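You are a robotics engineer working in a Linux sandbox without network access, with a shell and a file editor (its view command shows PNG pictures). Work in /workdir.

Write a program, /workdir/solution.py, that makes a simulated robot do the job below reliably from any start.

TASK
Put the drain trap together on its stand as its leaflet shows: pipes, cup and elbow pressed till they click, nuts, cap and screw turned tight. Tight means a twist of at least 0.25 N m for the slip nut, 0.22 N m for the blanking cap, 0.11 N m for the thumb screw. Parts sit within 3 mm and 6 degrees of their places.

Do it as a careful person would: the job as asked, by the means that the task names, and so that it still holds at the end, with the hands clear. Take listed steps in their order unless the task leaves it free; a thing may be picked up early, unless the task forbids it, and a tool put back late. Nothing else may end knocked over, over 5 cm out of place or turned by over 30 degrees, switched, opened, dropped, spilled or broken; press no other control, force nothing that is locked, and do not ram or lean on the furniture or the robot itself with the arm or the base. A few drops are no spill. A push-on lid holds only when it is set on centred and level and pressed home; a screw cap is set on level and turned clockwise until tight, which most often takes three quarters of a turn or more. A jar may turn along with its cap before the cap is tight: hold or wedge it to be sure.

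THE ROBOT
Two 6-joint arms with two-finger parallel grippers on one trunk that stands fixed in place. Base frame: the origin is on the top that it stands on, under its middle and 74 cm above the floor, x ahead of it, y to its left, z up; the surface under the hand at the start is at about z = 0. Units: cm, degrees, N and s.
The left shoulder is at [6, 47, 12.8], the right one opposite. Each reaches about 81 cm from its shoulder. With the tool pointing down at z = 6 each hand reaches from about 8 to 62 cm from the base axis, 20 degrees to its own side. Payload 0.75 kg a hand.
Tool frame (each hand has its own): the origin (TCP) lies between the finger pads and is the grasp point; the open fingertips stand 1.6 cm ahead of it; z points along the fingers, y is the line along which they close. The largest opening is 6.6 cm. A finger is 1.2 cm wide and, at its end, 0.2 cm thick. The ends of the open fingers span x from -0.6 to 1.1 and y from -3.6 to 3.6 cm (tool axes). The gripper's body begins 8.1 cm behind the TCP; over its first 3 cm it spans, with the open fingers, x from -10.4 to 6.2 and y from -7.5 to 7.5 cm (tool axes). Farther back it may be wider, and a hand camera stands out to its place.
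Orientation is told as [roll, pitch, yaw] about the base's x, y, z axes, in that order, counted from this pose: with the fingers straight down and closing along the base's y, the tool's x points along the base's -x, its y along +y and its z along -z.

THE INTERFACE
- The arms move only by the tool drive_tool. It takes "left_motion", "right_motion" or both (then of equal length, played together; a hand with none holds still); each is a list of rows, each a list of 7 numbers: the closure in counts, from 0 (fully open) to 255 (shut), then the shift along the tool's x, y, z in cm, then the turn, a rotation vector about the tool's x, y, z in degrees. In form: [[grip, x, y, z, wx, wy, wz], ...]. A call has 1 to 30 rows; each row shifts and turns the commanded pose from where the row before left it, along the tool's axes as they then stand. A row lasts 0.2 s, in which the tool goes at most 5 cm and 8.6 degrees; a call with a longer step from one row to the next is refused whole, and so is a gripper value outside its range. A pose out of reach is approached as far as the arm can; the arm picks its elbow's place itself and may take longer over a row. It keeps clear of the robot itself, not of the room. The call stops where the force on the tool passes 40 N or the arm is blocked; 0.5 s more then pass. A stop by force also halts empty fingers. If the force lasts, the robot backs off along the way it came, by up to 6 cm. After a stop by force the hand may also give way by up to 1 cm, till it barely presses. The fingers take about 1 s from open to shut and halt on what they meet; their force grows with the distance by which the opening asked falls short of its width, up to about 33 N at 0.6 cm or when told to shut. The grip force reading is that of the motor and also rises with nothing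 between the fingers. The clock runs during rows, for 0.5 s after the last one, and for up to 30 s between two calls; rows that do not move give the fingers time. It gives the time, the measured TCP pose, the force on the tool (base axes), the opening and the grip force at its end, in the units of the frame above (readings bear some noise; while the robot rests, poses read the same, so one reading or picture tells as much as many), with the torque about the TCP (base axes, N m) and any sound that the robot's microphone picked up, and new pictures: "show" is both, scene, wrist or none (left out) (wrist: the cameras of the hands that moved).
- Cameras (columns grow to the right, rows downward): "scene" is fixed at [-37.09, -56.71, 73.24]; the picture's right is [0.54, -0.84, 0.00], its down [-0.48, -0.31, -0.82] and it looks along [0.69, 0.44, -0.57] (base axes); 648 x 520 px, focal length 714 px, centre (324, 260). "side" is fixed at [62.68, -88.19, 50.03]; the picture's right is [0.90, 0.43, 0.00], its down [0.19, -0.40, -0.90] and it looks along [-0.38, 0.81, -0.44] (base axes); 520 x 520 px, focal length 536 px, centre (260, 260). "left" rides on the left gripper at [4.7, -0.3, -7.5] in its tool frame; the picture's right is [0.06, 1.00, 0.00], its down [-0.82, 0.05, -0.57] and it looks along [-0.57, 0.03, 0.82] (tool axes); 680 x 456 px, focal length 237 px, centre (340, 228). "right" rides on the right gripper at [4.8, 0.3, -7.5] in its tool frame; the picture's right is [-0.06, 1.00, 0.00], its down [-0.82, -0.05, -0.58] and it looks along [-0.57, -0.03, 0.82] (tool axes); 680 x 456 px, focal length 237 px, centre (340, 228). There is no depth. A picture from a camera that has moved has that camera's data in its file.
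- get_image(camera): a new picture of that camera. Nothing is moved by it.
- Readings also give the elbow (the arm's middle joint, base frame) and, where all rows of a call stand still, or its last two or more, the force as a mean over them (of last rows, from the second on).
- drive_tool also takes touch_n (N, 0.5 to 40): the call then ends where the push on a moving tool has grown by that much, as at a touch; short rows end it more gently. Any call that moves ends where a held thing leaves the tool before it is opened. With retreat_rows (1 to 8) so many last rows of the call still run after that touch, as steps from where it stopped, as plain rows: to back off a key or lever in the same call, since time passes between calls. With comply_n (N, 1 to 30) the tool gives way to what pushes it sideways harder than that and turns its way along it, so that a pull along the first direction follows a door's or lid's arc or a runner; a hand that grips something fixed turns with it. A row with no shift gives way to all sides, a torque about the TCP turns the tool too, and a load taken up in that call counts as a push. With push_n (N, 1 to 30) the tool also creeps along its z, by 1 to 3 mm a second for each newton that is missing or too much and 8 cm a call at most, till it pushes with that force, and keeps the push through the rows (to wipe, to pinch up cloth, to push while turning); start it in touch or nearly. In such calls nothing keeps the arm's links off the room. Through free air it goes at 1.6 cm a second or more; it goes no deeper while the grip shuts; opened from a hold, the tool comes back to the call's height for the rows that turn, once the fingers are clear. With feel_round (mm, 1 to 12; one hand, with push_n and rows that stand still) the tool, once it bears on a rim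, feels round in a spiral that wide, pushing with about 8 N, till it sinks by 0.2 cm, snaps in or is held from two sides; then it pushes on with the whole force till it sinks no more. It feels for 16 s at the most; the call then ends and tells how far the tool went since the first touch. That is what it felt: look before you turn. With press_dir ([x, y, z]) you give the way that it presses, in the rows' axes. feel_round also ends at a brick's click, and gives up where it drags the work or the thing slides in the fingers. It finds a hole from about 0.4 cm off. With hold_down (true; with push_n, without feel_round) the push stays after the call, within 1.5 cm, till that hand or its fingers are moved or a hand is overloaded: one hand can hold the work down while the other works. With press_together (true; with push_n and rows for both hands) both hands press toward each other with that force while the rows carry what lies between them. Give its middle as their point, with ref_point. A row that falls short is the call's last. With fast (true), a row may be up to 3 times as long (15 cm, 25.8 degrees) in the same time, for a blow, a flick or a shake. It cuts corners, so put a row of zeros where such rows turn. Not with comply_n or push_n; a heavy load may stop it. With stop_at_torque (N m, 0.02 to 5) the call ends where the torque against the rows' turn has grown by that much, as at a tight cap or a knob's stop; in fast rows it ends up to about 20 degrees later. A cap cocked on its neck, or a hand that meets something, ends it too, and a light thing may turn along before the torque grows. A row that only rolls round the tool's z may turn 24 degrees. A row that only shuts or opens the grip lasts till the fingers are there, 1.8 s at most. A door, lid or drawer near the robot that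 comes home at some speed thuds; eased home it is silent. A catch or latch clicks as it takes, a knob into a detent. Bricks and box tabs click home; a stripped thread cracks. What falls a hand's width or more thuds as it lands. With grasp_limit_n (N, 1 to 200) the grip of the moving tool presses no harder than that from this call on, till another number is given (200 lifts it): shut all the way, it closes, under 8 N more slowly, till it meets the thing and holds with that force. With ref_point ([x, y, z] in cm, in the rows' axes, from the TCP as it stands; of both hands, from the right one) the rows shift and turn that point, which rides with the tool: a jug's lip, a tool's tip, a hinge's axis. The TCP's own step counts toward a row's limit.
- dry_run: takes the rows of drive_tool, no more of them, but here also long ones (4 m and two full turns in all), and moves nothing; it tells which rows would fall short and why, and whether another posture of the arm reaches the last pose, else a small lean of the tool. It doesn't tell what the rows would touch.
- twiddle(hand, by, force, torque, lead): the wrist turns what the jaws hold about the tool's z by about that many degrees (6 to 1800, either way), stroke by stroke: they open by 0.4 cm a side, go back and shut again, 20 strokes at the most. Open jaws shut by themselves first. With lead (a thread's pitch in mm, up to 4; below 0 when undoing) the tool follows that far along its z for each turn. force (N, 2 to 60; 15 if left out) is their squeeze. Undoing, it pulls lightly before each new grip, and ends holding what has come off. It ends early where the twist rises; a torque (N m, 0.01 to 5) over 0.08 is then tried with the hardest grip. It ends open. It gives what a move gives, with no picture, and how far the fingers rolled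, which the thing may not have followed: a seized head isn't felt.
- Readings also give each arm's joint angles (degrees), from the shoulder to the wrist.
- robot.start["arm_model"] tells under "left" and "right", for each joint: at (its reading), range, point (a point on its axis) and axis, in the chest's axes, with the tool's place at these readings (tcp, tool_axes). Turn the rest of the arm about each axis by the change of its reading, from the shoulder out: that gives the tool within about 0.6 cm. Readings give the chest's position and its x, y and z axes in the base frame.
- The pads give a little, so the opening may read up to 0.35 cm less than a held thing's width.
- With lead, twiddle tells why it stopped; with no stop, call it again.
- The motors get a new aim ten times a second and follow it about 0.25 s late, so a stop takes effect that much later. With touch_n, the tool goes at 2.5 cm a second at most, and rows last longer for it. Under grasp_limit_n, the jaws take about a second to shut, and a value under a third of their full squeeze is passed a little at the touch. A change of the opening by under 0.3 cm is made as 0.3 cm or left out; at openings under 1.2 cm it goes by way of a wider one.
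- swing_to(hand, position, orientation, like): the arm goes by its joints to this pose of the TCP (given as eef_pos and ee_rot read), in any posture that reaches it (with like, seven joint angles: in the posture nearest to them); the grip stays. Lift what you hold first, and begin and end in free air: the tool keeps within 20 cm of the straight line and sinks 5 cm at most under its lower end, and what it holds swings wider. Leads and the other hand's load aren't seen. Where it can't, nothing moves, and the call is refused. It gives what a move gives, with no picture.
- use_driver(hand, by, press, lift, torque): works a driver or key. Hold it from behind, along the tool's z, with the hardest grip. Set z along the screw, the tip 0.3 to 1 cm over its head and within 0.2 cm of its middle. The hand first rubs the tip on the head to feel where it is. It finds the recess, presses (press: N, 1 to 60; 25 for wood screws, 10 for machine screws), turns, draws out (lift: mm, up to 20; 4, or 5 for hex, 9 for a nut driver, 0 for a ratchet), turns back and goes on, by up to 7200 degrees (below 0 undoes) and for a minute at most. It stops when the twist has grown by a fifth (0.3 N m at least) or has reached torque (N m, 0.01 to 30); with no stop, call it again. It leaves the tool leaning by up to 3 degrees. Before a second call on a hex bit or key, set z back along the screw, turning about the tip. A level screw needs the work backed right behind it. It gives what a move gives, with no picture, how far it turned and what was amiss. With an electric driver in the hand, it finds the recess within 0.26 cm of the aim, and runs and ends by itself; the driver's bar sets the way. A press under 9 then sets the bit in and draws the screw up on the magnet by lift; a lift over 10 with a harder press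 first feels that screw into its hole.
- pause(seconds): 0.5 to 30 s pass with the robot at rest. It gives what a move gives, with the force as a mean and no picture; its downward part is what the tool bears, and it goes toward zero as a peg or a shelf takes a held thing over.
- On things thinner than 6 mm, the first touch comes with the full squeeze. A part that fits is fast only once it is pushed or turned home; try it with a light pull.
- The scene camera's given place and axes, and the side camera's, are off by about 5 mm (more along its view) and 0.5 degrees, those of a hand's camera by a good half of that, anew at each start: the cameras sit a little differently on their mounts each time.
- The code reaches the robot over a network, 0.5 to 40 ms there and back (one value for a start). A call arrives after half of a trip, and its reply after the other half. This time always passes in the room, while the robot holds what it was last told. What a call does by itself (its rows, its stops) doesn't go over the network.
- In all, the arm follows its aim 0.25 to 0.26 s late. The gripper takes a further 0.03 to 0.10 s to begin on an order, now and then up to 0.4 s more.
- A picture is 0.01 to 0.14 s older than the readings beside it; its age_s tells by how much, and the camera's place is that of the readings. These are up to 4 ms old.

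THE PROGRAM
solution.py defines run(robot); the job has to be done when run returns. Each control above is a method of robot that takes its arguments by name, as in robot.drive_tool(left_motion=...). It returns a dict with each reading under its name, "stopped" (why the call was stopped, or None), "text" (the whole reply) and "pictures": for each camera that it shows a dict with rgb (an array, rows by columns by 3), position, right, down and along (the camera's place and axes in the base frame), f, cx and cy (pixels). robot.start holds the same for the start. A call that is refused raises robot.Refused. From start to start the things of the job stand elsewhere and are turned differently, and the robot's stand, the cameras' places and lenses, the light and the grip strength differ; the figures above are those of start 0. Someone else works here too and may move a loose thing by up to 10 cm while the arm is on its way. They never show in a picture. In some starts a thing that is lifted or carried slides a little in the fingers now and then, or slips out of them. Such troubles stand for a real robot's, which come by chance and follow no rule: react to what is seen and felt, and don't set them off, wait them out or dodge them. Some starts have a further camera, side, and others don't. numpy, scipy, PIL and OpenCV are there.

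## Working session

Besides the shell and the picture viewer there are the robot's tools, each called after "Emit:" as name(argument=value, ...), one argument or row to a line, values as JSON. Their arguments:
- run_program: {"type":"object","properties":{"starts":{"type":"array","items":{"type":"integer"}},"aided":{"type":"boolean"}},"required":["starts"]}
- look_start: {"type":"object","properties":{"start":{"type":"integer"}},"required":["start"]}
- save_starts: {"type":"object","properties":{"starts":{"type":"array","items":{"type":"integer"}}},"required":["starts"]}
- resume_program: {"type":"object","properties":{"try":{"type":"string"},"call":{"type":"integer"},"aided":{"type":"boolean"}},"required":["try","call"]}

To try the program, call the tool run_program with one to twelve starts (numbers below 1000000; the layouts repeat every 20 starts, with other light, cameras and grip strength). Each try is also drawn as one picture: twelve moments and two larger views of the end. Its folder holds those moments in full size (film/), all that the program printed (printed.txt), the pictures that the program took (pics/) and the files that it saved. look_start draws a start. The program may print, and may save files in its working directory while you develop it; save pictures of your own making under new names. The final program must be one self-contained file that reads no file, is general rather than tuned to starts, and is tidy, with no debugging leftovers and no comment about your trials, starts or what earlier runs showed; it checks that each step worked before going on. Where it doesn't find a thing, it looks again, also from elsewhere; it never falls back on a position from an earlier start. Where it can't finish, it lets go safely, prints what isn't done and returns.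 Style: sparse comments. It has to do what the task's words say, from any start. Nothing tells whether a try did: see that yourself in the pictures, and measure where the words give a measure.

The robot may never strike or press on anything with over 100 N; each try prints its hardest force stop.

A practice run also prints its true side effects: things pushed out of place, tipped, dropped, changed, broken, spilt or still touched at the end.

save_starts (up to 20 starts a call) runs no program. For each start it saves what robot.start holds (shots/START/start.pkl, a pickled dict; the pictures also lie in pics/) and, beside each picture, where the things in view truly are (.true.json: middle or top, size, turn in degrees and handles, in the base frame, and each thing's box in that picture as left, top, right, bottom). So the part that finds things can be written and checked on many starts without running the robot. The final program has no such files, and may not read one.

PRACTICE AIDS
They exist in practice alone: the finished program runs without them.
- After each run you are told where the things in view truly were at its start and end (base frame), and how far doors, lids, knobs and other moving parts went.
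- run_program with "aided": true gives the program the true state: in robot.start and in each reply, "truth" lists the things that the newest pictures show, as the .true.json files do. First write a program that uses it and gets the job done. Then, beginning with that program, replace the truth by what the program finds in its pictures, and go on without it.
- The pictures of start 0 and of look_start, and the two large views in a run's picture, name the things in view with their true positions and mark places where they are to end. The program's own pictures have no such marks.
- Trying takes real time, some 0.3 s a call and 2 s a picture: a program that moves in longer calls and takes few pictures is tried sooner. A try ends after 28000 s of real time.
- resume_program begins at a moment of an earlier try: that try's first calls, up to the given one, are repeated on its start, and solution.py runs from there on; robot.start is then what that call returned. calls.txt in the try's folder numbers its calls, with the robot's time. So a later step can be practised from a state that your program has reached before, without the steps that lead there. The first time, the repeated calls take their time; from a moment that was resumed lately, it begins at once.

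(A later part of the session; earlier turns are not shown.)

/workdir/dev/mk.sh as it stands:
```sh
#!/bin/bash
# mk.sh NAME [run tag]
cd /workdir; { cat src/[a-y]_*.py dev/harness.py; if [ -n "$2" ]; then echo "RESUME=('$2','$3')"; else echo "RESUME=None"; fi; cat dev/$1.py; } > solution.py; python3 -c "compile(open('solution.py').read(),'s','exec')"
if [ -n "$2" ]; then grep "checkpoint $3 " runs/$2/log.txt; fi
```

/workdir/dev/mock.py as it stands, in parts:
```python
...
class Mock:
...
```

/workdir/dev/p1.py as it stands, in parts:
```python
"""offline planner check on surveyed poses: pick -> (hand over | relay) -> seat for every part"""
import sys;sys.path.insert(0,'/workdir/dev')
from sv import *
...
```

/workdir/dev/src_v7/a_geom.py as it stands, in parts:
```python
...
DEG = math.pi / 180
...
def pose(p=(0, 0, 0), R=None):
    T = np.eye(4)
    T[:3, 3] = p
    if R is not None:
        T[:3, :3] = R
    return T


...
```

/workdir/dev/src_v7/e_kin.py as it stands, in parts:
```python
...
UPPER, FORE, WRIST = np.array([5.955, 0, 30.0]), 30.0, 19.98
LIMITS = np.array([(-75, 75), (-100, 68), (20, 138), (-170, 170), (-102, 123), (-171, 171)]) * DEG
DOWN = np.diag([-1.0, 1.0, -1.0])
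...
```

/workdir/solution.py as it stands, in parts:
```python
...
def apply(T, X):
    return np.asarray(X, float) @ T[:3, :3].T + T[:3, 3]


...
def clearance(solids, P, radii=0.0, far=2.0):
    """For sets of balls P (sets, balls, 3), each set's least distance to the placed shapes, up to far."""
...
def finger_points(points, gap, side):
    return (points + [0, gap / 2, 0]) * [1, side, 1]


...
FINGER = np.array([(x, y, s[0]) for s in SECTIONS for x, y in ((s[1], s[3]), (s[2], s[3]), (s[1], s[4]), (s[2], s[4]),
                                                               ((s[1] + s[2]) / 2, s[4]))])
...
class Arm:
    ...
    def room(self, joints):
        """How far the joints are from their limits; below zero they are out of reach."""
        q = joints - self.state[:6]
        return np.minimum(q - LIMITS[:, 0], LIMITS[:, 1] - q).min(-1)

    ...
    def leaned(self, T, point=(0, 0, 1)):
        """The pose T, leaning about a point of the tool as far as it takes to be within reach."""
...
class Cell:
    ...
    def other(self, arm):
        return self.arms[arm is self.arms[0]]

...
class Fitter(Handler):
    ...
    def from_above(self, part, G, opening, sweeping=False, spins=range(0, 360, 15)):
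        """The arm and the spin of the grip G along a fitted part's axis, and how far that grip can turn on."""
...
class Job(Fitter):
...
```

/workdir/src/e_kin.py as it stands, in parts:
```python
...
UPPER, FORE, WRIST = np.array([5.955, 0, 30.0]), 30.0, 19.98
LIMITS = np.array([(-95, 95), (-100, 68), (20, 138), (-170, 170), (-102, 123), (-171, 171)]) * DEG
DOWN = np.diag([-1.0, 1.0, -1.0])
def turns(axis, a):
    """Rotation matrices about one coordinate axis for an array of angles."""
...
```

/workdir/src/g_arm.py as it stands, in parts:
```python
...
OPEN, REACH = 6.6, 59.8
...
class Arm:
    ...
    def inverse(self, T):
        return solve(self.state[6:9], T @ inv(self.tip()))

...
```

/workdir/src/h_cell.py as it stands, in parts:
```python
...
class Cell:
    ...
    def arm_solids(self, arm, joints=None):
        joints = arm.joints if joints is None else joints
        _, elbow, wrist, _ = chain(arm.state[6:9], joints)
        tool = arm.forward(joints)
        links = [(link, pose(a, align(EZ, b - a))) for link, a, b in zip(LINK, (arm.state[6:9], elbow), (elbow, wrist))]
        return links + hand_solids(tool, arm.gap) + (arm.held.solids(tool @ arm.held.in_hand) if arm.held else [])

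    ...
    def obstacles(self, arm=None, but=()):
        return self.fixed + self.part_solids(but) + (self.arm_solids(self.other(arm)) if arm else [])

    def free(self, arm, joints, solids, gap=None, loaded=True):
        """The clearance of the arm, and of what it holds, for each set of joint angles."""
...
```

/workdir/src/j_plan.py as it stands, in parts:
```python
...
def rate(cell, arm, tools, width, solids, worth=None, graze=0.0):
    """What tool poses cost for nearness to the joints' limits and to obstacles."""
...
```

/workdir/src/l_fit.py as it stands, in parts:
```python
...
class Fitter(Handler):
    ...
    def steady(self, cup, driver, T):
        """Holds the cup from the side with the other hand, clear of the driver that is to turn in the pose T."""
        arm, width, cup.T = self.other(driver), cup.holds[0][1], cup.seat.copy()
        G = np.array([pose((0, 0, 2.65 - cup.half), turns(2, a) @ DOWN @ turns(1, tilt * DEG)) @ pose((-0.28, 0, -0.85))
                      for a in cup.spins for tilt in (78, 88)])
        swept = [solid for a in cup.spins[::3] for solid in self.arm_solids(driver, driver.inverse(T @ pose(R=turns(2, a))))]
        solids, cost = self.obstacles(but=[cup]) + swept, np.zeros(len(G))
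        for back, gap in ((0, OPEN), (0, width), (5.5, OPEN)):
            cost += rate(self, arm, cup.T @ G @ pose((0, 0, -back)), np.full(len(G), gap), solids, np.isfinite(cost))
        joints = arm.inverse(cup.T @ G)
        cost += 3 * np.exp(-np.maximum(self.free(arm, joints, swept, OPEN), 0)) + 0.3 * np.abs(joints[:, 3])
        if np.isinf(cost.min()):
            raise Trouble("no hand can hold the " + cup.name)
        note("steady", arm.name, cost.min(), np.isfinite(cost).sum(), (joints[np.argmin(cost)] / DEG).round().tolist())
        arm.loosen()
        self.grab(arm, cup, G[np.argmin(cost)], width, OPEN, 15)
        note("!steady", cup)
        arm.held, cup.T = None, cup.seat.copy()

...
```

```bash
cd /workdir; cp -r src dev/src_v8pre; cat > /tmp/e.py <<'EOF'
import sys
sys.path.insert(0,'/workdir/dev'); from ed import *
sub('e','(-95, 95)','(-75, 75)')
sub('l','''        G = np.array([pose((0, 0, 2.65 - cup.half), turns(2, a) @ DOWN @ turns(1, tilt * DEG)) @ pose((-0.28, 0, -0.85))
                      for a in cup.spins for tilt in (78, 88)])
        swept = [solid for a in cup.spins[::3] for solid in self.arm_solids(driver, driver.inverse(T @ pose(R=turns(2, a))))]
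        solids, cost = self.obstacles(but=[cup]) + swept, np.zeros(len(G))
        for back, gap in ((0, OPEN), (0, width), (5.5, OPEN)):
            cost += rate(self, arm, cup.T @ G @ pose((0, 0, -back)), np.full(len(G), gap), solids, np.isfinite(cost))
        joints = arm.inverse(cup.T @ G)
        cost += 3 * np.exp(-np.maximum(self.free(arm, joints, swept, OPEN), 0)) + 0.3 * np.abs(joints[:, 3])
''','''        G = np.array([pose((0, 0, height - cup.half), turns(2, a * DEG) @ DOWN @ turns(1, tilt * DEG)) @ pose((-0.3, 0, -depth))
                      for a in range(0, 360, 5) for tilt, height, depth in ((88, 2.65, 0.85), (78, 2.65, 0.85), (71, 2.55, 1.1), (68, 2.4, 1.2))])
        swept = [solid for a in cup.spins[::2] for solid in self.arm_solids(driver, driver.inverse(T @ pose(R=turns(2, a))))]
        solids, joints = self.obstacles(but=[cup]) + swept, arm.inverse(cup.T @ G)
        cost = 0.3 * np.abs(joints[:, 3]) - 2 * G[:, 2, 2]
        for back, gap in ((0, OPEN), (0, width), (5.5, OPEN)):
            cost += rate(self, arm, cup.T @ G @ pose((0, 0, -back)), np.full(len(G), gap), solids, np.isfinite(cost), 0.5)
        cost += 3 * np.exp(-np.maximum(self.free(arm, joints, swept, OPEN), -1))
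''')
EOF
python3 /tmp/e.py; dev/mk.sh x10; cd dev; time python3 steady_test.py
```

```text
32.3 -5.5 right 255 lean 0.0
steady left 1.5693785579860022 40 [-42.0, 38.0, 80.0, -94.0, 78.0, -62.0]
   z [-0.5  -0.87 -0.03] elbow [-9.26 37.   32.92] wrist [10.41 19.11 19.03] free [0.2]
!steady
27.3 -5.5 right 255 lean 0.0
steady left 1.566051700496345 41 [-46.0, 41.0, 74.0, -88.0, 89.0, -65.0]
   z [-0.71 -0.71 -0.03] elbow [-4.37 35.25 31.55] wrist [14.73 15.8  19.03] free [0.2]
!steady
32.3 -0.5 left 255 lean 5.0
steady right 4.1998175657155885 12 [46.0, 13.0, 109.0, 97.0, 41.0, 64.0]
   z [ 0.    0.95 -0.33] elbow [-17.68 -37.47  40.72] wrist [ -0.   -18.96  25.08] free [-0.23]
!steady
32.3 4.5 left 255 lean 0.0
steady right 5.478703817715075 1 [51.0, 19.0, 99.0, 96.0, 37.0, 68.0]
   z [ 0.    0.95 -0.33] elbow [-16.63 -39.53  39.23] wrist [ -0.   -18.96  25.08] free [-0.23]
!steady
33.5 -0.5 left 255 lean 6.5
steady right 3.914004891122332 15 [45.0, 14.0, 107.0, 95.0, 42.0, 65.0]
   z [ 0.    0.95 -0.33] elbow [-18.22 -37.2   40.42] wrist [ -0.   -18.96  25.08] free [-0.23]
!steady
27.3 4.5 left 255 lean 0.0
steady right 4.12649910297595 3 [47.0, 56.0, 45.0, 86.0, 102.0, 78.0]
   z [-0.87  0.5  -0.03] elbow [ -2.07 -30.89  24.66] wrist [18.04 -9.34 19.03] free [0.2]
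!steady
37.3 -5.5 right 255 lean 3.5
steady left 1.5579405434317324 58 [-40.0, 38.0, 79.0, -97.0, 72.0, -62.0]
   z [-0.34 -0.94 -0.03] elbow [-13.43  37.68  32.71] wrist [ 7.12 20.64 19.03] free [0.2]
!steady
real	0m2.346s
user	0m3.149s
sys	0m0.230s
```

```bash
cd /workdir; grep -h "out of reach" runs/039_*/log.txt | cut -c1-420 | head -8; grep -h "out of reach, appr" runs/038_*/log.txt | cut -c1-330 | head -12; grep -c "out of reach, appr" runs/038_*/log.txt
```

```text
   #531 t760 drive_tool : left hand out of reach, approached as far as the arm can: row 20 (row 20: the arm would meet the robot's body; short by 0.8 cm and 1.0 degrees)
   #535 t769 drive_tool : left hand out of reach, approached as far as the arm can: row 7 (row 7: the arm would meet the robot's body; short by 0.4 cm and 0.0 degrees)
   #539 t775 drive_tool : left hand out of reach, approached as far as the arm can: row 4 (row 4: the arm is stretched; short by 1.3 cm and 1.0 degrees)
   #544 t791 drive_tool : left hand out of reach, approached as far as the arm can: row 2 (row 2: the arm is stretched; short by 0.5 cm and 0.0 degrees)
   #545 t792 drive_tool : left hand out of reach, approached as far as the arm can: row 2 (row 2: the arm is stretched; short by 0.4 cm and 0.0 degrees)
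   #546 t793 drive_tool : left hand out of reach, approached as far as the arm can: row 2 (row 2: the arm is stretched; short by 0.4 cm and 0.0 degrees)
   #547 t794 drive_tool : left hand out of reach, approached as far as the arm can: row 3 (row 3: the arm is stretched; short by 0.4 cm and 0.0 degrees)
   #548 t796 drive_tool : left hand out of reach, approached as far as the arm can: row 5 (row 5: the arm is stretched; short by 0.4 cm and 0.0 degrees)
runs/038_start0/log.txt:0
runs/038_start10/log.txt:0
runs/038_start13/log.txt:0
runs/038_start14/log.txt:0
runs/038_start15/log.txt:0
runs/038_start16/log.txt:0
runs/038_start17/log.txt:0
runs/038_start18/log.txt:0
runs/038_start2/log.txt:0
runs/038_start3/log.txt:0
runs/038_start5/log.txt:0
runs/038_start7/log.txt:0
```

```bash
cd /workdir/dev; cat > st2.py <<'EOF'
import sys,os,numpy as np,time
from mock import Mock
os.chdir('/tmp');g={};exec(compile(open('/workdir/solution.py').read(),'s','exec'),g);globals().update(g)
g['note']=lambda *a:None
def boxpts(lo,hi,n=9): 
    return np.array(np.meshgrid(*[np.linspace(a,b,n) for a,b in zip(lo,hi)])).reshape(3,-1).T
BOX=[boxpts((-2.3,-7.6,-10.6),(2.3,7.6,-7.6),13),boxpts((-3.6,-2.6,-22),(2.6,2.6,-10.6)),boxpts((2.3,-0.8,-9.3),(6.3,0.8,-7.2),5),boxpts((-12.3,-2.3,-15),(-3.6,2.3,-9.9))]
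for sx,sy in ((32.3,4.5),(32.3,-.5)):
    job=Job(Mock(7));base=pose((-sx,-sy,0))
    for a in job.arms: a.state[6:9]=apply(base,a.shoulder)
    for p in job.parts[:13]: p.T,p.placed,p.done=p.seat.copy(),True,True
    part=job.parts[12];F,w,d=part.holds[0];cup=job.parts[8]
    drv,G,sweep=job.from_above(part,F@pose((0,0,d+.35),DOWN),w+1.3,True);T=drv.leaned(part.T@G);arm=job.other(drv);drv.gap=2.8
    swept=[s for a in cup.spins for s in job.arm_solids(drv,drv.inverse(T@pose(R=turns(2,a))))]
    print(sx,sy,drv.name)
    for tilt,h,dep in ((78,2.65,.85),(74,2.6,1.0),(71,2.55,1.1),(68,2.4,1.2),(65,2.4,1.2)):
      for az in (40,50,60,70,80,90,100,110,120,130):
        H=cup.T@pose((0,0,h-cup.half),turns(2,(az+180)*DEG)@DOWN@turns(1,tilt*DEG))@pose((-.3,0,-dep))
        j=arm.inverse(H)
        if arm.room(j)<0: continue
        fing=np.vstack([finger_points(FINGER,6.6,s) for s in(-1,1)]+[finger_points(FINGER,5.34,s) for s in(-1,1)])
        c=lambda S,P,back=0:min(float(clearance(S,apply(H@pose((0,0,-b)),P)[None],0,5)[0]) for b in np.linspace(0,back,4))
        trap=job.obstacles(but=[cup])
        print(' tilt',tilt,'az',az,'room %.0f'%(arm.room(j)/DEG),'trap: fing %.1f bar %.1f mid %.1f bulge %.1f'%(c(trap,fing,5),c(trap,BOX[0],5),c(trap,BOX[1],5),c(trap,BOX[3],5)),'| driver: fing %.1f bar %.1f cam %.1f'%(c(swept,fing),c(swept,BOX[0]),c(swept,BOX[2])),(j/DEG).round())
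    break
EOF
python3 st2.py
```

```text
32.3 4.5 left
 tilt 78 az 40 room 0 trap: fing 0.0 bar 0.0 mid 5.0 bulge 5.0 | driver: fing 1.0 bar 4.0 cam 2.0 [  75.   20.  103. -115.   38.  -51.]
 tilt 78 az 50 room 5 trap: fing -1.0 bar 0.0 mid 4.0 bulge 3.0 | driver: fing 1.0 bar 4.0 cam 2.0 [  70.   17.  108. -136.   29.  -36.]
 tilt 78 az 60 room 3 trap: fing -1.0 bar 0.0 mid 2.0 bulge 2.0 | driver: fing 1.0 bar 4.0 cam 2.0 [  65.   16.  110. -167.   24.  -11.]
 tilt 78 az 70 room 14 trap: fing -1.0 bar 0.0 mid 0.0 bulge 0.0 | driver: fing 1.0 bar 4.0 cam 2.0 [ 60.  16. 109. 156.  25.  20.]
 tilt 78 az 80 room 20 trap: fing 0.0 bar 0.0 mid 0.0 bulge 0.0 | driver: fing 1.0 bar 4.0 cam 2.0 [ 55.  18. 106. 128.  32.  41.]
 tilt 78 az 90 room 24 trap: fing 0.0 bar 0.0 mid 0.0 bulge 0.0 | driver: fing 1.0 bar 4.0 cam 2.0 [ 51.  21. 102. 110.  41.  54.]
 tilt 78 az 100 room 28 trap: fing 0.0 bar 0.0 mid 0.0 bulge 0.0 | driver: fing 1.0 bar 4.0 cam 2.0 [47. 25. 95. 98. 52. 61.]
 tilt 78 az 110 room 30 trap: fing -1.0 bar 0.0 mid 0.0 bulge 0.0 | driver: fing 1.0 bar 4.0 cam 2.0 [45. 30. 86. 90. 62. 67.]
 tilt 78 az 120 room 31 trap: fing -1.0 bar 0.0 mid 2.0 bulge 2.0 | driver: fing 1.0 bar 4.0 cam 2.0 [44. 36. 75. 83. 73. 71.]
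 tilt 78 az 130 room 24 trap: fing -1.0 bar 0.0 mid 4.0 bulge 3.0 | driver: fing 1.0 bar 4.0 cam 2.0 [43. 44. 61. 79. 84. 76.]
 tilt 74 az 40 room 0 trap: fing 0.0 bar 1.0 mid 5.0 bulge 5.0 | driver: fing 1.0 bar 4.0 cam 1.0 [  75.   19.  102. -107.   35.  -59.]
 tilt 74 az 50 room 5 trap: fing -1.0 bar 0.0 mid 4.0 bulge 4.0 | driver: fing 1.0 bar 4.0 cam 1.0 [  70.   16.  106. -126.   24.  -45.]
 tilt 74 az 60 room 7 trap: fing 0.0 bar 0.0 mid 2.0 bulge 2.0 | driver: fing 1.0 bar 4.0 cam 1.0 [  65.   15.  108. -163.   17.  -15.]
 tilt 74 az 70 room 15 trap: fing 0.0 bar 0.0 mid 0.0 bulge 0.0 | driver: fing 1.0 bar 4.0 cam 1.0 [ 60.  15. 108. 149.  19.  27.]
 tilt 74 az 80 room 20 trap: fing 0.0 bar 0.0 mid 0.0 bulge 0.0 | driver: fing 1.0 bar 4.0 cam 1.0 [ 55.  17. 105. 119.  28.  51.]
 tilt 74 az 90 room 24 trap: fing 0.0 bar 0.0 mid 0.0 bulge 0.0 | driver: fing 1.0 bar 4.0 cam 1.0 [ 51.  20. 100. 102.  38.  62.]
 tilt 74 az 100 room 27 trap: fing 0.0 bar 0.0 mid 0.0 bulge 0.0 | driver: fing 1.0 bar 4.0 cam 1.0 [48. 24. 94. 92. 50. 67.]
 tilt 74 az 110 room 30 trap: fing 0.0 bar 0.0 mid 0.0 bulge 0.0 | driver: fing 1.0 bar 4.0 cam 1.0 [45. 29. 85. 84. 61. 71.]
 tilt 74 az 120 room 31 trap: fing 0.0 bar 0.0 mid 2.0 bulge 2.0 | driver: fing 1.0 bar 4.0 cam 1.0 [44. 35. 74. 79. 72. 75.]
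 tilt 74 az 130 room 25 trap: fing -1.0 bar 0.0 mid 4.0 bulge 4.0 | driver: fing 1.0 bar 4.0 cam 1.0 [43. 43. 60. 75. 83. 78.]
 tilt 71 az 40 room 0 trap: fing 0.0 bar 1.0 mid 5.0 bulge 5.0 | driver: fing 1.0 bar 3.0 cam 1.0 [ 75.  18. 101. -99.  33. -66.]
 tilt 71 az 50 room 5 trap: fing 0.0 bar 0.0 mid 4.0 bulge 4.0 | driver: fing 1.0 bar 3.0 cam 1.0 [  70.   15.  105. -117.   21.  -55.]
 tilt 71 az 60 room 10 trap: fing 0.0 bar 0.0 mid 2.0 bulge 2.0 | driver: fing 1.0 bar 3.0 cam 1.0 [  65.   14.  107. -157.   13.  -21.]
 tilt 71 az 70 room 15 trap: fing 0.0 bar 0.0 mid 1.0 bulge 0.0 | driver: fing 1.0 bar 3.0 cam 1.0 [ 60.  14. 106. 140.  15.  36.]
 tilt 71 az 80 room 20 trap: fing 0.0 bar 0.0 mid 0.0 bulge 0.0 | driver: fing 1.0 bar 3.0 cam 1.0 [ 55.  16. 104. 110.  25.  60.]
 tilt 71 az 90 room 24 trap: fing 0.0 bar 0.0 mid 0.0 bulge 0.0 | driver: fing 1.0 bar 3.0 cam 1.0 [51. 19. 99. 96. 37. 68.]
 tilt 71 az 100 room 27 trap: fing 0.0 bar 0.0 mid 0.0 bulge 0.0 | driver: fing 1.0 bar 3.0 cam 1.0 [48. 23. 92. 87. 48. 72.]
 tilt 71 az 110 room 29 trap: fing 0.0 bar 0.0 mid 1.0 bulge 0.0 | driver: fing 1.0 bar 3.0 cam 1.0 [46. 28. 84. 80. 60. 75.]
 tilt 71 az 120 room 31 trap: fing 0.0 bar 0.0 mid 2.0 bulge 2.0 | driver: fing 1.0 bar 3.0 cam 1.0 [44. 35. 73. 75. 71. 77.]
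 tilt 71 az 130 room 26 trap: fing 0.0 bar 0.0 mid 4.0 bulge 4.0 | driver: fing 1.0 bar 3.0 cam 1.0 [44. 42. 59. 72. 83. 80.]
 tilt 68 az 40 room 1 trap: fing 0.0 bar 1.0 mid 5.0 bulge 5.0 | driver: fing 1.0 bar 3.0 cam 0.0 [ 74.  17. 100. -92.  32. -74.]
 tilt 68 az 50 room 5 trap: fing 0.0 bar 0.0 mid 4.0 bulge 4.0 | driver: fing 1.0 bar 3.0 cam 0.0 [  70.   15.  104. -105.   19.  -66.]
 tilt 68 az 60 room 10 trap: fing 0.0 bar 0.0 mid 3.0 bulge 2.0 | driver: fing 1.0 bar 3.0 cam 0.0 [  65.   14.  105. -145.    8.  -32.]
 tilt 68 az 70 room 15 trap: fing 0.0 bar 0.0 mid 1.0 bulge 0.0 | driver: fing 1.0 bar 3.0 cam 0.0 [ 60.  14. 105. 125.  11.  50.]
 tilt 68 az 80 room 20 trap: fing 0.0 bar 0.0 mid 1.0 bulge 0.0 | driver: fing 1.0 bar 3.0 cam 0.0 [ 55.  16. 103. 100.  23.  70.]
 tilt 68 az 90 room 24 trap: fing 0.0 bar 0.0 mid 1.0 bulge 0.0 | driver: fing 1.0 bar 3.0 cam 0.0 [51. 19. 98. 89. 35. 75.]
 tilt 68 az 100 room 27 trap: fing 0.0 bar 0.0 mid 1.0 bulge 0.0 | driver: fing 1.0 bar 3.0 cam 0.0 [48. 23. 91. 81. 48. 77.]
 tilt 68 az 110 room 29 trap: fing 0.0 bar 0.0 mid 1.0 bulge 0.0 | driver: fing 1.0 bar 3.0 cam 0.0 [46. 28. 83. 76. 59. 78.]
 tilt 68 az 120 room 31 trap: fing 0.0 bar 0.0 mid 3.0 bulge 2.0 | driver: fing 1.0 bar 3.0 cam 0.0 [44. 34. 72. 72. 71. 80.]
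 tilt 68 az 130 room 26 trap: fing 0.0 bar 0.0 mid 4.0 bulge 4.0 | driver: fing 1.0 bar 3.0 cam 0.0 [44. 42. 58. 69. 83. 82.]
 tilt 65 az 40 room 1 trap: fing 0.0 bar 2.0 mid 5.0 bulge 5.0 | driver: fing 1.0 bar 3.0 cam 0.0 [ 74.  17.  98. -83.  31. -83.]
 tilt 65 az 50 room 5 trap: fing 0.0 bar 1.0 mid 5.0 bulge 4.0 | driver: fing 1.0 bar 3.0 cam 0.0 [ 70.  15. 102. -90.  18. -82.]
 tilt 65 az 60 room 10 trap: fing 0.0 bar 1.0 mid 3.0 bulge 2.0 | driver: fing 1.0 bar 3.0 cam 0.0 [  65.   13.  103. -111.    5.  -66.]
 tilt 65 az 70 room 15 trap: fing 0.0 bar 1.0 mid 2.0 bulge 1.0 | driver: fing 1.0 bar 3.0 cam 0.0 [ 60.  14. 103.  99.   9.  76.]
 tilt 65 az 80 room 19 trap: fing 0.0 bar 1.0 mid 1.0 bulge 0.0 | driver: fing 1.0 bar 3.0 cam 0.0 [ 56.  15. 101.  87.  22.  82.]
 tilt 65 az 90 room 23 trap: fing 0.0 bar 1.0 mid 1.0 bulge 0.0 | driver: fing 1.0 bar 3.0 cam 0.0 [52. 18. 96. 81. 35. 83.]
 tilt 65 az 100 room 26 trap: fing 0.0 bar 1.0 mid 1.0 bulge 0.0 | driver: fing 1.0 bar 3.0 cam 0.0 [49. 22. 90. 76. 47. 83.]
 tilt 65 az 110 room 29 trap: fing 0.0 bar 1.0 mid 2.0 bulge 1.0 | driver: fing 1.0 bar 3.0 cam 0.0 [46. 28. 81. 71. 59. 82.]
 tilt 65 az 120 room 30 trap: fing 0.0 bar 1.0 mid 3.0 bulge 2.0 | driver: fing 1.0 bar 3.0 cam 0.0 [45. 34. 70. 68. 71. 83.]
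 tilt 65 az 130 room 26 trap: fing 0.0 bar 1.0 mid 5.0 bulge 4.0 | driver: fing 1.0 bar 3.0 cam 0.0 [44. 42. 56. 66. 83. 84.]
```

```bash
cd /workdir/dev; sed -i 's/\[None\],0,5)/[None],0.0,5.0)/; s/for az in (40,50,60,70,80,90,100,110,120,130)/for az in (40,80,90,100,105,110,115,130)/; s/((78,2.65,.85),(74,2.6,1.0),(71,2.55,1.1),(68,2.4,1.2),(65,2.4,1.2))/((74,2.6,1.0),(71,2.55,1.1),(68,2.55,1.2),(68,2.4,1.2))/; s/,(j\/DEG).round())/)/' st2.py; python3 st2.py; grep -n "def clearance" -A22 ../src/b_shapes.py
```

```text
32.3 4.5 left
 tilt 74 az 40 room 0 trap: fing -0.8 bar 1.0 mid 5.0 bulge 5.0 | driver: fing 1.7 bar 4.2 cam 1.6
 tilt 74 az 80 room 20 trap: fing 0.1 bar -0.1 mid 0.5 bulge -0.0 | driver: fing 1.7 bar 4.2 cam 1.6
 tilt 74 az 90 room 24 trap: fing 0.2 bar -0.1 mid 0.5 bulge -0.0 | driver: fing 1.7 bar 4.1 cam 1.6
 tilt 74 az 100 room 27 trap: fing 0.1 bar -0.1 mid 0.5 bulge -0.0 | driver: fing 1.7 bar 4.2 cam 1.6
 tilt 74 az 105 room 29 trap: fing -0.4 bar -0.1 mid 0.6 bulge 0.0 | driver: fing 1.7 bar 4.1 cam 1.6
 tilt 74 az 110 room 30 trap: fing -0.6 bar -0.1 mid 0.9 bulge 0.4 | driver: fing 1.7 bar 4.2 cam 1.6
 tilt 74 az 115 room 31 trap: fing -0.6 bar 0.1 mid 1.6 bulge 1.4 | driver: fing 1.7 bar 4.2 cam 1.6
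 tilt 74 az 130 room 25 trap: fing -1.0 bar 0.1 mid 4.5 bulge 4.2 | driver: fing 1.7 bar 4.2 cam 1.6
 tilt 71 az 40 room 0 trap: fing -0.5 bar 1.4 mid 5.0 bulge 5.0 | driver: fing 1.6 bar 3.9 cam 1.2
 tilt 71 az 80 room 20 trap: fing 0.2 bar 0.3 mid 0.8 bulge 0.1 | driver: fing 1.6 bar 3.9 cam 1.2
 tilt 71 az 90 room 24 trap: fing 0.2 bar 0.3 mid 0.6 bulge 0.0 | driver: fing 1.6 bar 3.8 cam 1.3
 tilt 71 az 100 room 27 trap: fing 0.2 bar 0.3 mid 0.8 bulge 0.1 | driver: fing 1.6 bar 3.9 cam 1.2
 tilt 71 az 105 room 28 trap: fing -0.1 bar 0.3 mid 0.9 bulge 0.3 | driver: fing 1.6 bar 3.8 cam 1.3
 tilt 71 az 110 room 29 trap: fing -0.2 bar 0.3 mid 1.2 bulge 0.6 | driver: fing 1.6 bar 3.9 cam 1.2
 tilt 71 az 115 room 30 trap: fing -0.3 bar 0.4 mid 1.9 bulge 1.5 | driver: fing 1.6 bar 3.9 cam 1.2
 tilt 71 az 130 room 26 trap: fing -0.7 bar 0.5 mid 4.7 bulge 4.3 | driver: fing 1.6 bar 3.9 cam 1.2
 tilt 68 az 40 room 1 trap: fing -0.2 bar 1.8 mid 5.0 bulge 5.0 | driver: fing 1.6 bar 3.6 cam 0.8
 tilt 68 az 80 room 20 trap: fing 0.1 bar 0.8 mid 1.3 bulge 0.4 | driver: fing 1.6 bar 3.6 cam 0.8
 tilt 68 az 90 room 24 trap: fing 0.1 bar 0.8 mid 1.2 bulge 0.4 | driver: fing 1.6 bar 3.5 cam 0.9
 tilt 68 az 100 room 27 trap: fing 0.1 bar 0.8 mid 1.3 bulge 0.4 | driver: fing 1.6 bar 3.6 cam 0.8
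 tilt 68 az 105 room 28 trap: fing 0.1 bar 0.8 mid 1.4 bulge 0.6 | driver: fing 1.6 bar 3.5 cam 0.9
 tilt 68 az 110 room 29 trap: fing 0.1 bar 0.8 mid 1.7 bulge 0.9 | driver: fing 1.6 bar 3.6 cam 0.8
 tilt 68 az 115 room 30 trap: fing -0.1 bar 0.9 mid 2.4 bulge 1.8 | driver: fing 1.6 bar 3.6 cam 0.8
 tilt 68 az 130 room 26 trap: fing -0.3 bar 1.0 mid 5.0 bulge 4.5 | driver: fing 1.6 bar 3.6 cam 0.8
 tilt 68 az 40 room 1 trap: fing -0.3 bar 1.7 mid 5.0 bulge 5.0 | driver: fing 1.7 bar 3.7 cam 0.9
 tilt 68 az 80 room 20 trap: fing 0.3 bar 0.7 mid 1.1 bulge 0.4 | driver: fing 1.7 bar 3.7 cam 0.9
 tilt 68 az 90 room 24 trap: fing 0.3 bar 0.7 mid 1.0 bulge 0.4 | driver: fing 1.7 bar 3.6 cam 0.9
 tilt 68 az 100 room 27 trap: fing 0.3 bar 0.7 mid 1.1 bulge 0.4 | driver: fing 1.7 bar 3.7 cam 0.9
 tilt 68 az 105 room 28 trap: fing 0.1 bar 0.7 mid 1.3 bulge 0.5 | driver: fing 1.7 bar 3.6 cam 0.9
 tilt 68 az 110 room 29 trap: fing 0.0 bar 0.7 mid 1.6 bulge 0.9 | driver: fing 1.7 bar 3.7 cam 0.9
 tilt 68 az 115 room 30 trap: fing -0.2 bar 0.8 mid 2.3 bulge 1.7 | driver: fing 1.7 bar 3.7 cam 0.9
 tilt 68 az 130 room 26 trap: fing -0.5 bar 0.9 mid 4.9 bulge 4.5 | driver: fing 1.7 bar 3.7 cam 0.9
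157:def clearance(solids, P, radii=0.0, far=2.0):
158-    """For sets of balls P (sets, balls, 3), each set's least distance to the placed shapes, up to far."""
159-    flat = P.reshape(-1, 3)
160-    r = np.broadcast_to(radii, P.shape[:-1]).ravel()
161-    best, square, reach = np.full(len(flat), far), np.einsum("ij,ij->i", flat, flat), r + far
162-    for shape, T in solids:
163-        c = T[:3, :3] @ shape.centre + T[:3, 3]
164-        near = np.flatnonzero(square - 2 * flat @ c + c @ c < (shape.radius + reach) ** 2)
165-        if len(near):
166-            best[near] = np.minimum(best[near], shape.distance((flat[near] - T[:3, 3]) @ T[:3, :3]) - r[near])
167-    return best.reshape(P.shape[:-1]).min(-1)
168-
169-
170-def spread_over(T, X):
171-    """Points X (m, 3) under each of the poses T (n, 4, 4)."""
172-    return X @ np.swapaxes(T[:, :3, :3], 1, 2) + T[:, None, :3, 3]
173-
174-
175-def place_all(solids, T):
176-    return [(shape, T @ at) for shape, at in solids]
```

```bash
cd /workdir; for d in runs/039_*; do echo $d body $(grep -c "meet the robot" $d/log.txt) stretched $(grep -c "is stretched" $d/log.txt) other $(grep "out of reach, appr" $d/log.txt | grep -v -c "meet the robot\|is stretched"); done; grep -n "steady\|piece\|snug\|heard\|TROUBLE\|stretched" runs/039_start25/log.txt | tail -50 | cut -c1-190
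```

```text
runs/039_start20 body 16 stretched 10 other 8
runs/039_start21 body 15 stretched 3 other 8
runs/039_start24 body 150 stretched 0 other 31
runs/039_start25 body 2 stretched 0 other 0
runs/039_start26 body 2 stretched 0 other 0
runs/039_start27 body 33 stretched 8 other 50
runs/039_start28 body 64 stretched 10 other 81
runs/039_start29 body 7 stretched 0 other 2
runs/039_start30 body 5 stretched 13 other 6
runs/039_start31 body 1 stretched 0 other 0
runs/039_start38 body 7 stretched 2 other 6
runs/039_start39 body 21 stretched 0 other 53
63:   #106 t183 drive_tool : heard: snap
108:#200 TRUE TROUBLE the waste cup does not find its way in waste cup [ 0.3  1.2 19.3] tilt 1 yaw -45.00 believed [ 0.29  1.26 19.31] tilt 1
133:#270 TRUE TROUBLE the waste cup does not find its way in waste cup [ 0.2  1.3 19.2] tilt 1 yaw -30.00 believed [ 0.3   1.33 19.3 ] tilt 1
156:#338 TRUE TROUBLE the waste cup does not find its way in waste cup [ 0.2  1.3 21.5] tilt 1 yaw -30.00 believed [ 0.33  1.36 21.51] tilt 2
188:#422 TRUE TROUBLE the waste cup does not find its way in waste cup [ 0.4  1.  23. ] tilt 3 yaw 165.00 believed [ 0.41  1.28 23.04] tilt 3
209:   #483 t681 drive_tool : heard: pop
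211:   #484 t682 drive_tool : heard: snap
214:   #486 t684 drive_tool : heard: pop
215:   #487 t686 drive_tool : heard: snap
219:   #505 t711 drive_tool : heard: snap
226:   #530 t738 drive_tool : heard: pop
228:   #538 t746 drive_tool : heard: snap
229:   #540 t748 drive_tool : heard: pop
231:   #547 t755 drive_tool : heard: snap
234:   #563 t770 drive_tool : heard: pop
235:   #572 t779 drive_tool : heard: snap
237:   #580 t786 drive_tool : heard: pop
239:   #588 t795 drive_tool : heard: snap
241:   #608 t816 drive_tool : heard: pop
243:   #618 t826 drive_tool : heard: snap
245:   #626 t834 drive_tool : heard: pop
246:   #628 t836 drive_tool : heard: snap
248:   #640 t848 drive_tool : heard: pop
250:   #650 t859 drive_tool : heard: snap
343:   #838 t1136 drive_tool : heard: pop
347:#841 TRUE TROUBLE the thumb screw does not go in thumb screw [ 0.   1.  21.4] tilt 8 yaw 77.00 believed [ 0.13  0.92 21.12] tilt 9
364:#884 steady right 1.31 17 [38.0, 34.0, 87.0, 93.0, 81.0, 59.0]
368:#897 TRUE !steady waste cup [ 0.   1.1 18.2] tilt 0 yaw 159.00 believed [ 0.06  0.99 18.18] tilt 0
372:#906 piece 254.33 -0.05 [-5.1   9.85 -0.02] 0.02 1
376:#918 piece 254.73 -0.02 [ 2.37 -3.84  7.97] 0.05 1
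380:#928 piece 254.82 -0.02 [-1.2   0.85  6.09] 0.02 1
384:#940 piece 254.68 -0.08 [ 5.09 -9.19 12.28] 0.03 1
389:#951 piece 62.35 -0.00 [ 3.8 -4.9  9. ] -0.17 1
391:#957 snug [0.07 0.12 0.18 0.21 0.27]
```

```bash
cd /workdir; sed -n 62,135p runs/039_start25/log.txt | cut -c1-170
```

```text
#105 pressed 15 [-0.16 -0.06 -0.5 ] [-0.3  0.5 -0.1] [4.2 2.7 7. ] 1
   #106 t183 drive_tool : heard: snap
#106 pressed 19 [-0.15 -0.08 -0.61] [-0.   0.7 -0.2] [ 6.2  8.5 16.3] 0
#107 eased [-0.15 -0.09 -0.62] [ 0.1  1.  -0.2] [ 6.8 11.3 18.1] 0
#108 eased [-0.16 -0.08 -0.62] [ 0.2  1.  -0.2] [3.5 6.5 8.1] 0
#109 eased [-0.16 -0.08 -0.62] [ 0.2  1.  -0.2] [4.5 8.4 3.2] 0
#110 TRUE !down long pipe [ 0.   0.9 13. ] tilt 1 yaw -135.00 believed [-0.18  1.13 12.72] tilt 1
#114 spy right long pipe sure 0.59 score 0.56 n165 7.34 [ 0.06  0.07 -0.4 ] 2.18
#114 TRUE put long pipe [ 0.  1. 13.] tilt 0 yaw -135.00 believed [ 0.06  1.14 12.65] tilt 2
#114 TRUE step long pipe [ 0.  1. 13.] tilt 0 yaw -135.00 believed [ 0.    1.07 13.05] tilt 0
== step done long pipe at t 190 cpu 32
#118 watch left waste cup sure 0.00 score 0.56 n246 [-0.13 -0.06 -0.11] [ 0.1  1.  -0.1]
#118 confirm 16.22 16.10
#120 watch left waste cup sure 0.00 score 0.52 n277 [ 0.   -0.   -0.05] [ 0.  -0.2 -0. ]
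#120 confirm 14.14 14.13
#122 grab 0.06 5.11 5.34 F 32.6 0.0
#124 hold left waste cup sure 0.00 score 0.52 n246 [0.05 0.01 0.04] [-0.   1.   0.1] wide 0.53
#124 options inf 4.42 inf
#124 exchange 6.56 8
#126 hold left waste cup sure 0.68 score 0.42 n246 [-0.09  0.01  0.05] [-0.  -2.4  0.1] wide 0.43
#129 watch right waste cup sure 0.00 score 0.73 n227 [-0.09  0.14 -0.03] [ 0.9 -0.  -0. ]
#131 watch right waste cup sure 0.00 score 0.69 n252 [0.02 0.09 0.05] [ 0.3 -0.  -0.2]
#134 grab 0.10 5.11 5.34 F 32.5 33.1
#137 hold right waste cup sure 0.00 score 0.59 n241 [ 0.05 -0.01  0.03] [ 0.1 -0.  -0. ] wide 0.59
#138 options 2.39 6.33 inf
#138 TRUE held waste cup [-14.4  12.6  11.2] tilt 78 yaw 50.00 believed [-14.29  12.69  11.43] tilt 78
#143 hold right waste cup sure 0.64 score 0.54 n240 [-0.01  0.01  0.04] [ 0.  -0.1 -0. ] wide 0.54
#143 host long pipe sure 0.64 score 0.61 n178 [ 0.   -0.01 -0.  ]
#145 hold right waste cup sure 0.65 score 0.56 n241 [-0.01 -0.    0.  ] [-0.1  0.1  0. ] wide 0.56
#150 hold right waste cup sure 0.65 score 0.55 n241 [-0.01 -0.    0.  ] [-0.1  0.2  0. ] wide 0.55
#155 hold right waste cup sure 0.65 score 0.54 n241 [-0. -0. -0.] [-0.1  0.2  0. ] wide 0.54
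#160 down 1.17 [0.11 0.21 1.28] [ 9.44 16.74  6.02]
#161 down 0.55 [0.11 0.22 1.26] [ 9.15 15.59  8.53]
#167 down 1.23 [0.18 0.1  1.34] [ 9.57 17.08  6.34]
#168 down 0.55 [0.12 0.15 1.25] [ 9.38 16.23  8.58]
#173 down 1.17 [0.12 0.17 1.3 ] [ 9.18 16.66  5.92]
#174 down 0.55 [-0.    0.14  0.92] [ 8.06 13.93  5.41]
#180 down 1.61 [0.05 0.22 1.87] [ 8.76 15.98  6.21]
#181 down 1.08 [0.12 0.21 1.24] [ 9.04 16.95  6.39]
#182 down 0.55 [0.08 0.08 1.25] [2.1  5.21 0.91]
#188 down 1.24 [0.12 0.15 1.49] [ 7.47 13.42  4.66]
#189 down 0.55 [0.03 0.17 1.07] [ 8.43 14.98  7.83]
#192 down 1.01 [0.09 0.19 1.18] [ 9.11 16.48  6.55]
#193 down 0.55 [0.1  0.15 1.15] [ 7.97 14.73  7.53]
#199 down 1.22 [0.1  0.16 1.26] [ 9.43 16.94  6.38]
#200 down 0.55 [0.08 0.19 1.24] [ 8.7  15.73  8.47]
#200 TRUE TROUBLE the waste cup does not find its way in waste cup [ 0.3  1.2 19.3] tilt 1 yaw -45.00 believed [ 0.29  1.26 19.31] tilt 1
#204 options 2.43 6.39 5.10
#204 TRUE held waste cup [ 0.5  1.4 23. ] tilt 5 yaw -45.00 believed [ 0.48  1.5  23.02] tilt 5
#207 hold right waste cup sure 0.63 score 0.51 n242 [-0.01  0.   -0.  ] [-0.4  0.   0. ] wide 0.52
#207 host long pipe sure 0.63 score 0.57 n157 [ 0.    0.   -0.01]
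#209 hold right waste cup sure 0.66 score 0.55 n240 [0.   0.   0.01] [ 0.1  0.3 -0. ] wide 0.55
#214 hold right waste cup sure 0.69 score 0.54 n240 [0.   0.   0.01] [ 0.2  0.4 -0. ] wide 0.54
#219 hold right waste cup sure 0.65 score 0.56 n240 [0.   0.   0.01] [ 0.1  0.3 -0. ] wide 0.56
#224 down 1.91 [0.   0.09 1.87] [-0.69 -1.09  0.3 ]
#225 down 1.23 [0.17 0.17 1.34] [ 9.71 16.87  6.33]
#226 down 0.55 [0.12 0.18 1.18] [ 8.03 15.43  7.83]
#232 down 1.11 [-0.03  0.18  1.23] [ 9.65 17.17  6.04]
#233 down 0.55 [-0.04  0.16  1.24] [ 7.71 16.34  8.38]
#239 down 1.24 [0.06 0.26 1.56] [ 8.22 14.67  6.18]
#240 down 0.55 [0.08 0.19 1.03] [ 9.26 15.64  7.82]
#246 down 1.57 [0.1  0.16 2.27] [ 7.48 13.27  6.07]
#252 down 2.50 [0.08 0.13 2.64] [ -8.29 -13.6   -7.65]
#253 down 1.85 [0.16 0.26 1.96] [ 9.69 16.73  6.48]
#254 down 1.20 [0.08 0.26 1.29] [ 9.77 16.92  6.14]
#255 down 0.55 [0.04 0.24 1.1 ] [ 7.98 15.66  7.54]
#261 down 1.57 [0.14 0.11 2.09] [ 5.87 11.66  4.26]
#262 down 1.06 [0.12 0.23 1.23] [ 9.11 16.07  6.39]
#263 down 0.55 [0.11 0.21 1.23] [ 8.98 15.64  8.21]
#269 down 1.19 [0.12 0.24 1.41] [ 6.84 11.72  2.74]
#270 down 0.55 [0.09 0.25 1.23] [ 8.86 16.21  8.13]
#270 TRUE TROUBLE the waste cup does not find its way in waste cup [ 0.2  1.3 19.2] tilt 1 yaw -30.00 believed [ 0.3   1.33 19.3 ] tilt 1
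#274 options 2.39 6.38 5.10
#274 TRUE held waste cup [ 0.3  1.5 23.6] tilt 5 yaw -30.00 believed [ 0.42  1.6  23.62] tilt 6
```

```bash
cd /workdir; cat dev/x11.py; for d in runs/039_*; do echo $d $(grep -n "TRUE put waste cup\|TRUE put long\|heard: snap\|heard: pop\|variant\|TRUE !down waste cup" $d/log.txt | head -9 | sed 's/.*heard: //; s/.*TRUE put waste cup.*/PUTCUP/; s/.*TRUE put long.*/PUTLONG/; s/.*!down.*/down/' | tr '\n' ' '); done
```

```text
CAP[0]=1330
def variant(self,arm,v):
    start,sunk=arm.tool,0;s0=self.ears.snaps
    for force in (range(11,32,2) if v==4 else range(15,32,4)):
        arm.bear(shifted(start,sunk*EZ),force);sunk=min(arm.tool[2,3]-start[2,3],0)
        if not self.unlatched(): break
    d=untwist(arm.tool@inv(start),apply(start,EZ));F=arm.force.copy();u=[self.unlatched()]
    if v==3: force=min(force+8,33);arm.bear(shifted(start,sunk*EZ),force);u.append(self.unlatched())
    if v==0: arm.bear(shifted(start,sunk*EZ),0);u.append(self.unlatched())
    elif v==2: arm.send(arm.rows(arm.poise(arm.inverse(shifted(arm.tool,1.2*EZ))-arm.state[:6])[None]));u.append(self.unlatched())
    else:
        for share in (1,.5,0): arm.bear(arm.tool,share*force);u.append(self.unlatched())
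    return force,d,F,u,self.ears.snaps-s0
class Exp(Job):
    def steps(self):
        p=self.parts
        return [(self.click,p[1])]+[(self.place,p[4]),(self.place,p[6]),(self.screw_on,p[6])]*(START%2==0)+[(self.click,p[8]),(self.lay_true,p[10]),(self.place,p[11]),(self.screw_on,p[12]),(self.place,p[13])]
    def check_over(self):
        self.audit()
        if self.unlatched(): raise Trouble('open')
        return all(p.finished() for s,p in self.steps())
    def press(self,arm):
        if arm.held is self.parts[8] and START%4<2: return
        Job.press(self,arm)
    tried=False
    def click(self,part):
        Job.click(self,part)
        if part is self.parts[8] and not self.tried: self.tried=True;self.trial(part)
    def trial(self,part):
        arm,G,_=self.from_above(part,pose((0,0,2.7-part.half+2.15),DOWN)@pose((-.33,0,0)),.8)
        self.come_down(arm,part.T@G,.5);k=START;j=START;end=max(self.robot.t+110,690);why='first'
        while self.robot.t<end or self.unlatched() and self.robot.t<end+40:
            self.look(arm);arm.settle(arm.leaned(part.T@G),.08,1.5*EZ,(1,1,.3))
            z=[t['centre'][2] for t in self.robot.truth or [] if t['name']==part.name]
            for _ in 1,2: arm.glide(arm.leaned(shifted(part.T@G,-.7*EZ)),.4,rest=1,touching=True)
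            if not self.unlatched():
                j+=1;start=arm.tool;q=arm.q.copy();a=arm.joints[0]+j%4*math.pi/2;way=np.array([math.cos(a),math.sin(a),0])
                J=jacobian(arm.state[6:9],arm.joints)[:3]
                for f in np.arange(1,9)*.7:
                    arm.send(arm.rows((arm.poise(q,5)+f*(way@J)/STIFFNESS*[1,0,0,1,1,0])[None])+[[arm.grip]+[0]*6])
                    if self.unlatched() or norm((apply(arm.tool,1.5*EZ)-apply(start,1.5*EZ))[:2])>.7: break
                note('POPTEST',j%4,f,self.unlatched(),untwist(arm.tool@inv(start),apply(start,EZ)));arm.bear(start,0);why='pushed'
                arm.glide(arm.leaned(part.T@G),.4,rest=1)
            else:
                k+=1;r=variant(self,arm,k%5);arm.glide(arm.leaned(part.T@G),.4,rest=1)
                note('VARIANT',k%5,why,z,*r,'end',self.unlatched());why='again'
        self.let_go(arm,part,0,4)
@guarded
def run(robot):
    job=begin(robot,Exp,None)
    try:
        job.find_stand();job.work()
    except Trouble as t: print('STOPPED',t);note('STOPPED',str(t))
    job.stand_clear();note('END t',job.robot.t)
    if job.robot.truth: job.robot.get_image(camera='scene');[tell(job,p,'END') for p in job.parts if p.placed]
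runs/039_start20 snap PUTLONG pop snap down PUTCUP snap pop snap
runs/039_start21 snap PUTLONG down PUTCUP snap pop snap pop snap
runs/039_start24 snap PUTLONG
runs/039_start25 snap PUTLONG pop snap down pop snap PUTCUP snap
runs/039_start26 snap PUTLONG pop snap snap pop down PUTCUP snap
runs/039_start27 snap PUTLONG snap pop down snap PUTCUP pop snap
runs/039_start28
runs/039_start29
runs/039_start30 snap PUTLONG pop snap snap pop down PUTCUP snap
runs/039_start31 snap PUTLONG pop | stopped in row 4 (left hand): the force on the tool passed its limit at 40 N (the readings are from after the stop) down PUTCUP snap snap pop snap
runs/039_start38
runs/039_start39 snap PUTLONG snap pop down snap PUTCUP pop snap
```

```bash
cd /workdir; for d in runs/038_*; do echo $d $(grep "step done" $d/log.txt | tail -1) $(wc -l < $d/calls.txt) calls $(ls $d/pics | grep -c png) pics $(stat -c %y $d/calls.pkl | cut -c12-19) birth $(stat -c %w $d/log.txt | cut -c12-19); done; nproc; df -h /workdir | tail -1
```

```text
runs/038_start0 == step done waste flange at t 1563 cpu 86 1468 calls 327 pics 17:37:16 birth 16:11:32
runs/038_start10 1079 calls 485 pics 17:15:51 birth 16:13:25
runs/038_start13 == step done waste flange at t 1852 cpu 100 1380 calls 334 pics 17:29:57 birth 16:13:26
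runs/038_start14 == step done waste flange at t 1496 cpu 97 1515 calls 352 pics 17:35:20 birth 16:11:32
runs/038_start15 == step done waste flange at t 1650 cpu 99 1486 calls 356 pics 17:36:58 birth 16:12:23
runs/038_start16 == step done waste flange at t 1962 cpu 158 1370 calls 368 pics 17:29:14 birth 16:12:26
runs/038_start17 == step done waste flange at t 1733 cpu 111 1469 calls 383 pics 17:33:07 birth 16:12:22
runs/038_start18 == step done waste flange at t 1486 cpu 101 1541 calls 365 pics 17:35:51 birth 16:11:31
runs/038_start2 == step done short pipe at t 1310 cpu 241 1201 calls 402 pics 17:22:29 birth 16:13:23
runs/038_start3 == step done waste flange at t 1901 cpu 122 1477 calls 364 pics 17:33:53 birth 16:13:24
runs/038_start5 == step done waste flange at t 1527 cpu 89 1491 calls 336 pics 17:43:16 birth 16:12:25
runs/038_start7 == step done waste flange at t 1475 cpu 89 1554 calls 359 pics 17:36:06 birth 16:11:31
2
/dev/vda        252G  9.8G   72G  12% /
```

```bash
cd /workdir; python3 - <<'EOF'
import glob,os,subprocess,collections,re
b=collections.defaultdict(list)
for d in sorted(glob.glob('runs/0[1-3]*')):
    if not os.path.exists(d+'/calls.pkl') or not os.path.exists(d+'/calls.txt'): continue
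    w=int(subprocess.check_output(['stat','-c','%W',d+'/log.txt']));e=os.path.getmtime(d+'/calls.pkl')
    L=open(d+'/calls.txt').read().strip().split('\n');m=re.findall(r'\d+\.\d',L[-1])
    b[d[5:8]].append((e-w,len(L),L[-1][:50]))
for k,v in b.items(): print(k,len(v),'wall %.0f calls %d'%max(v)[:2],max(v)[2])
EOF
```

```text
035 12 wall 3001 calls 686 686 1100.4 s drive_tool
038 12 wall 5452 calls 1491 1491 2200.2 s drive_tool
039 12 wall 3456 calls 917 917 1330.7 s drive_tool
```

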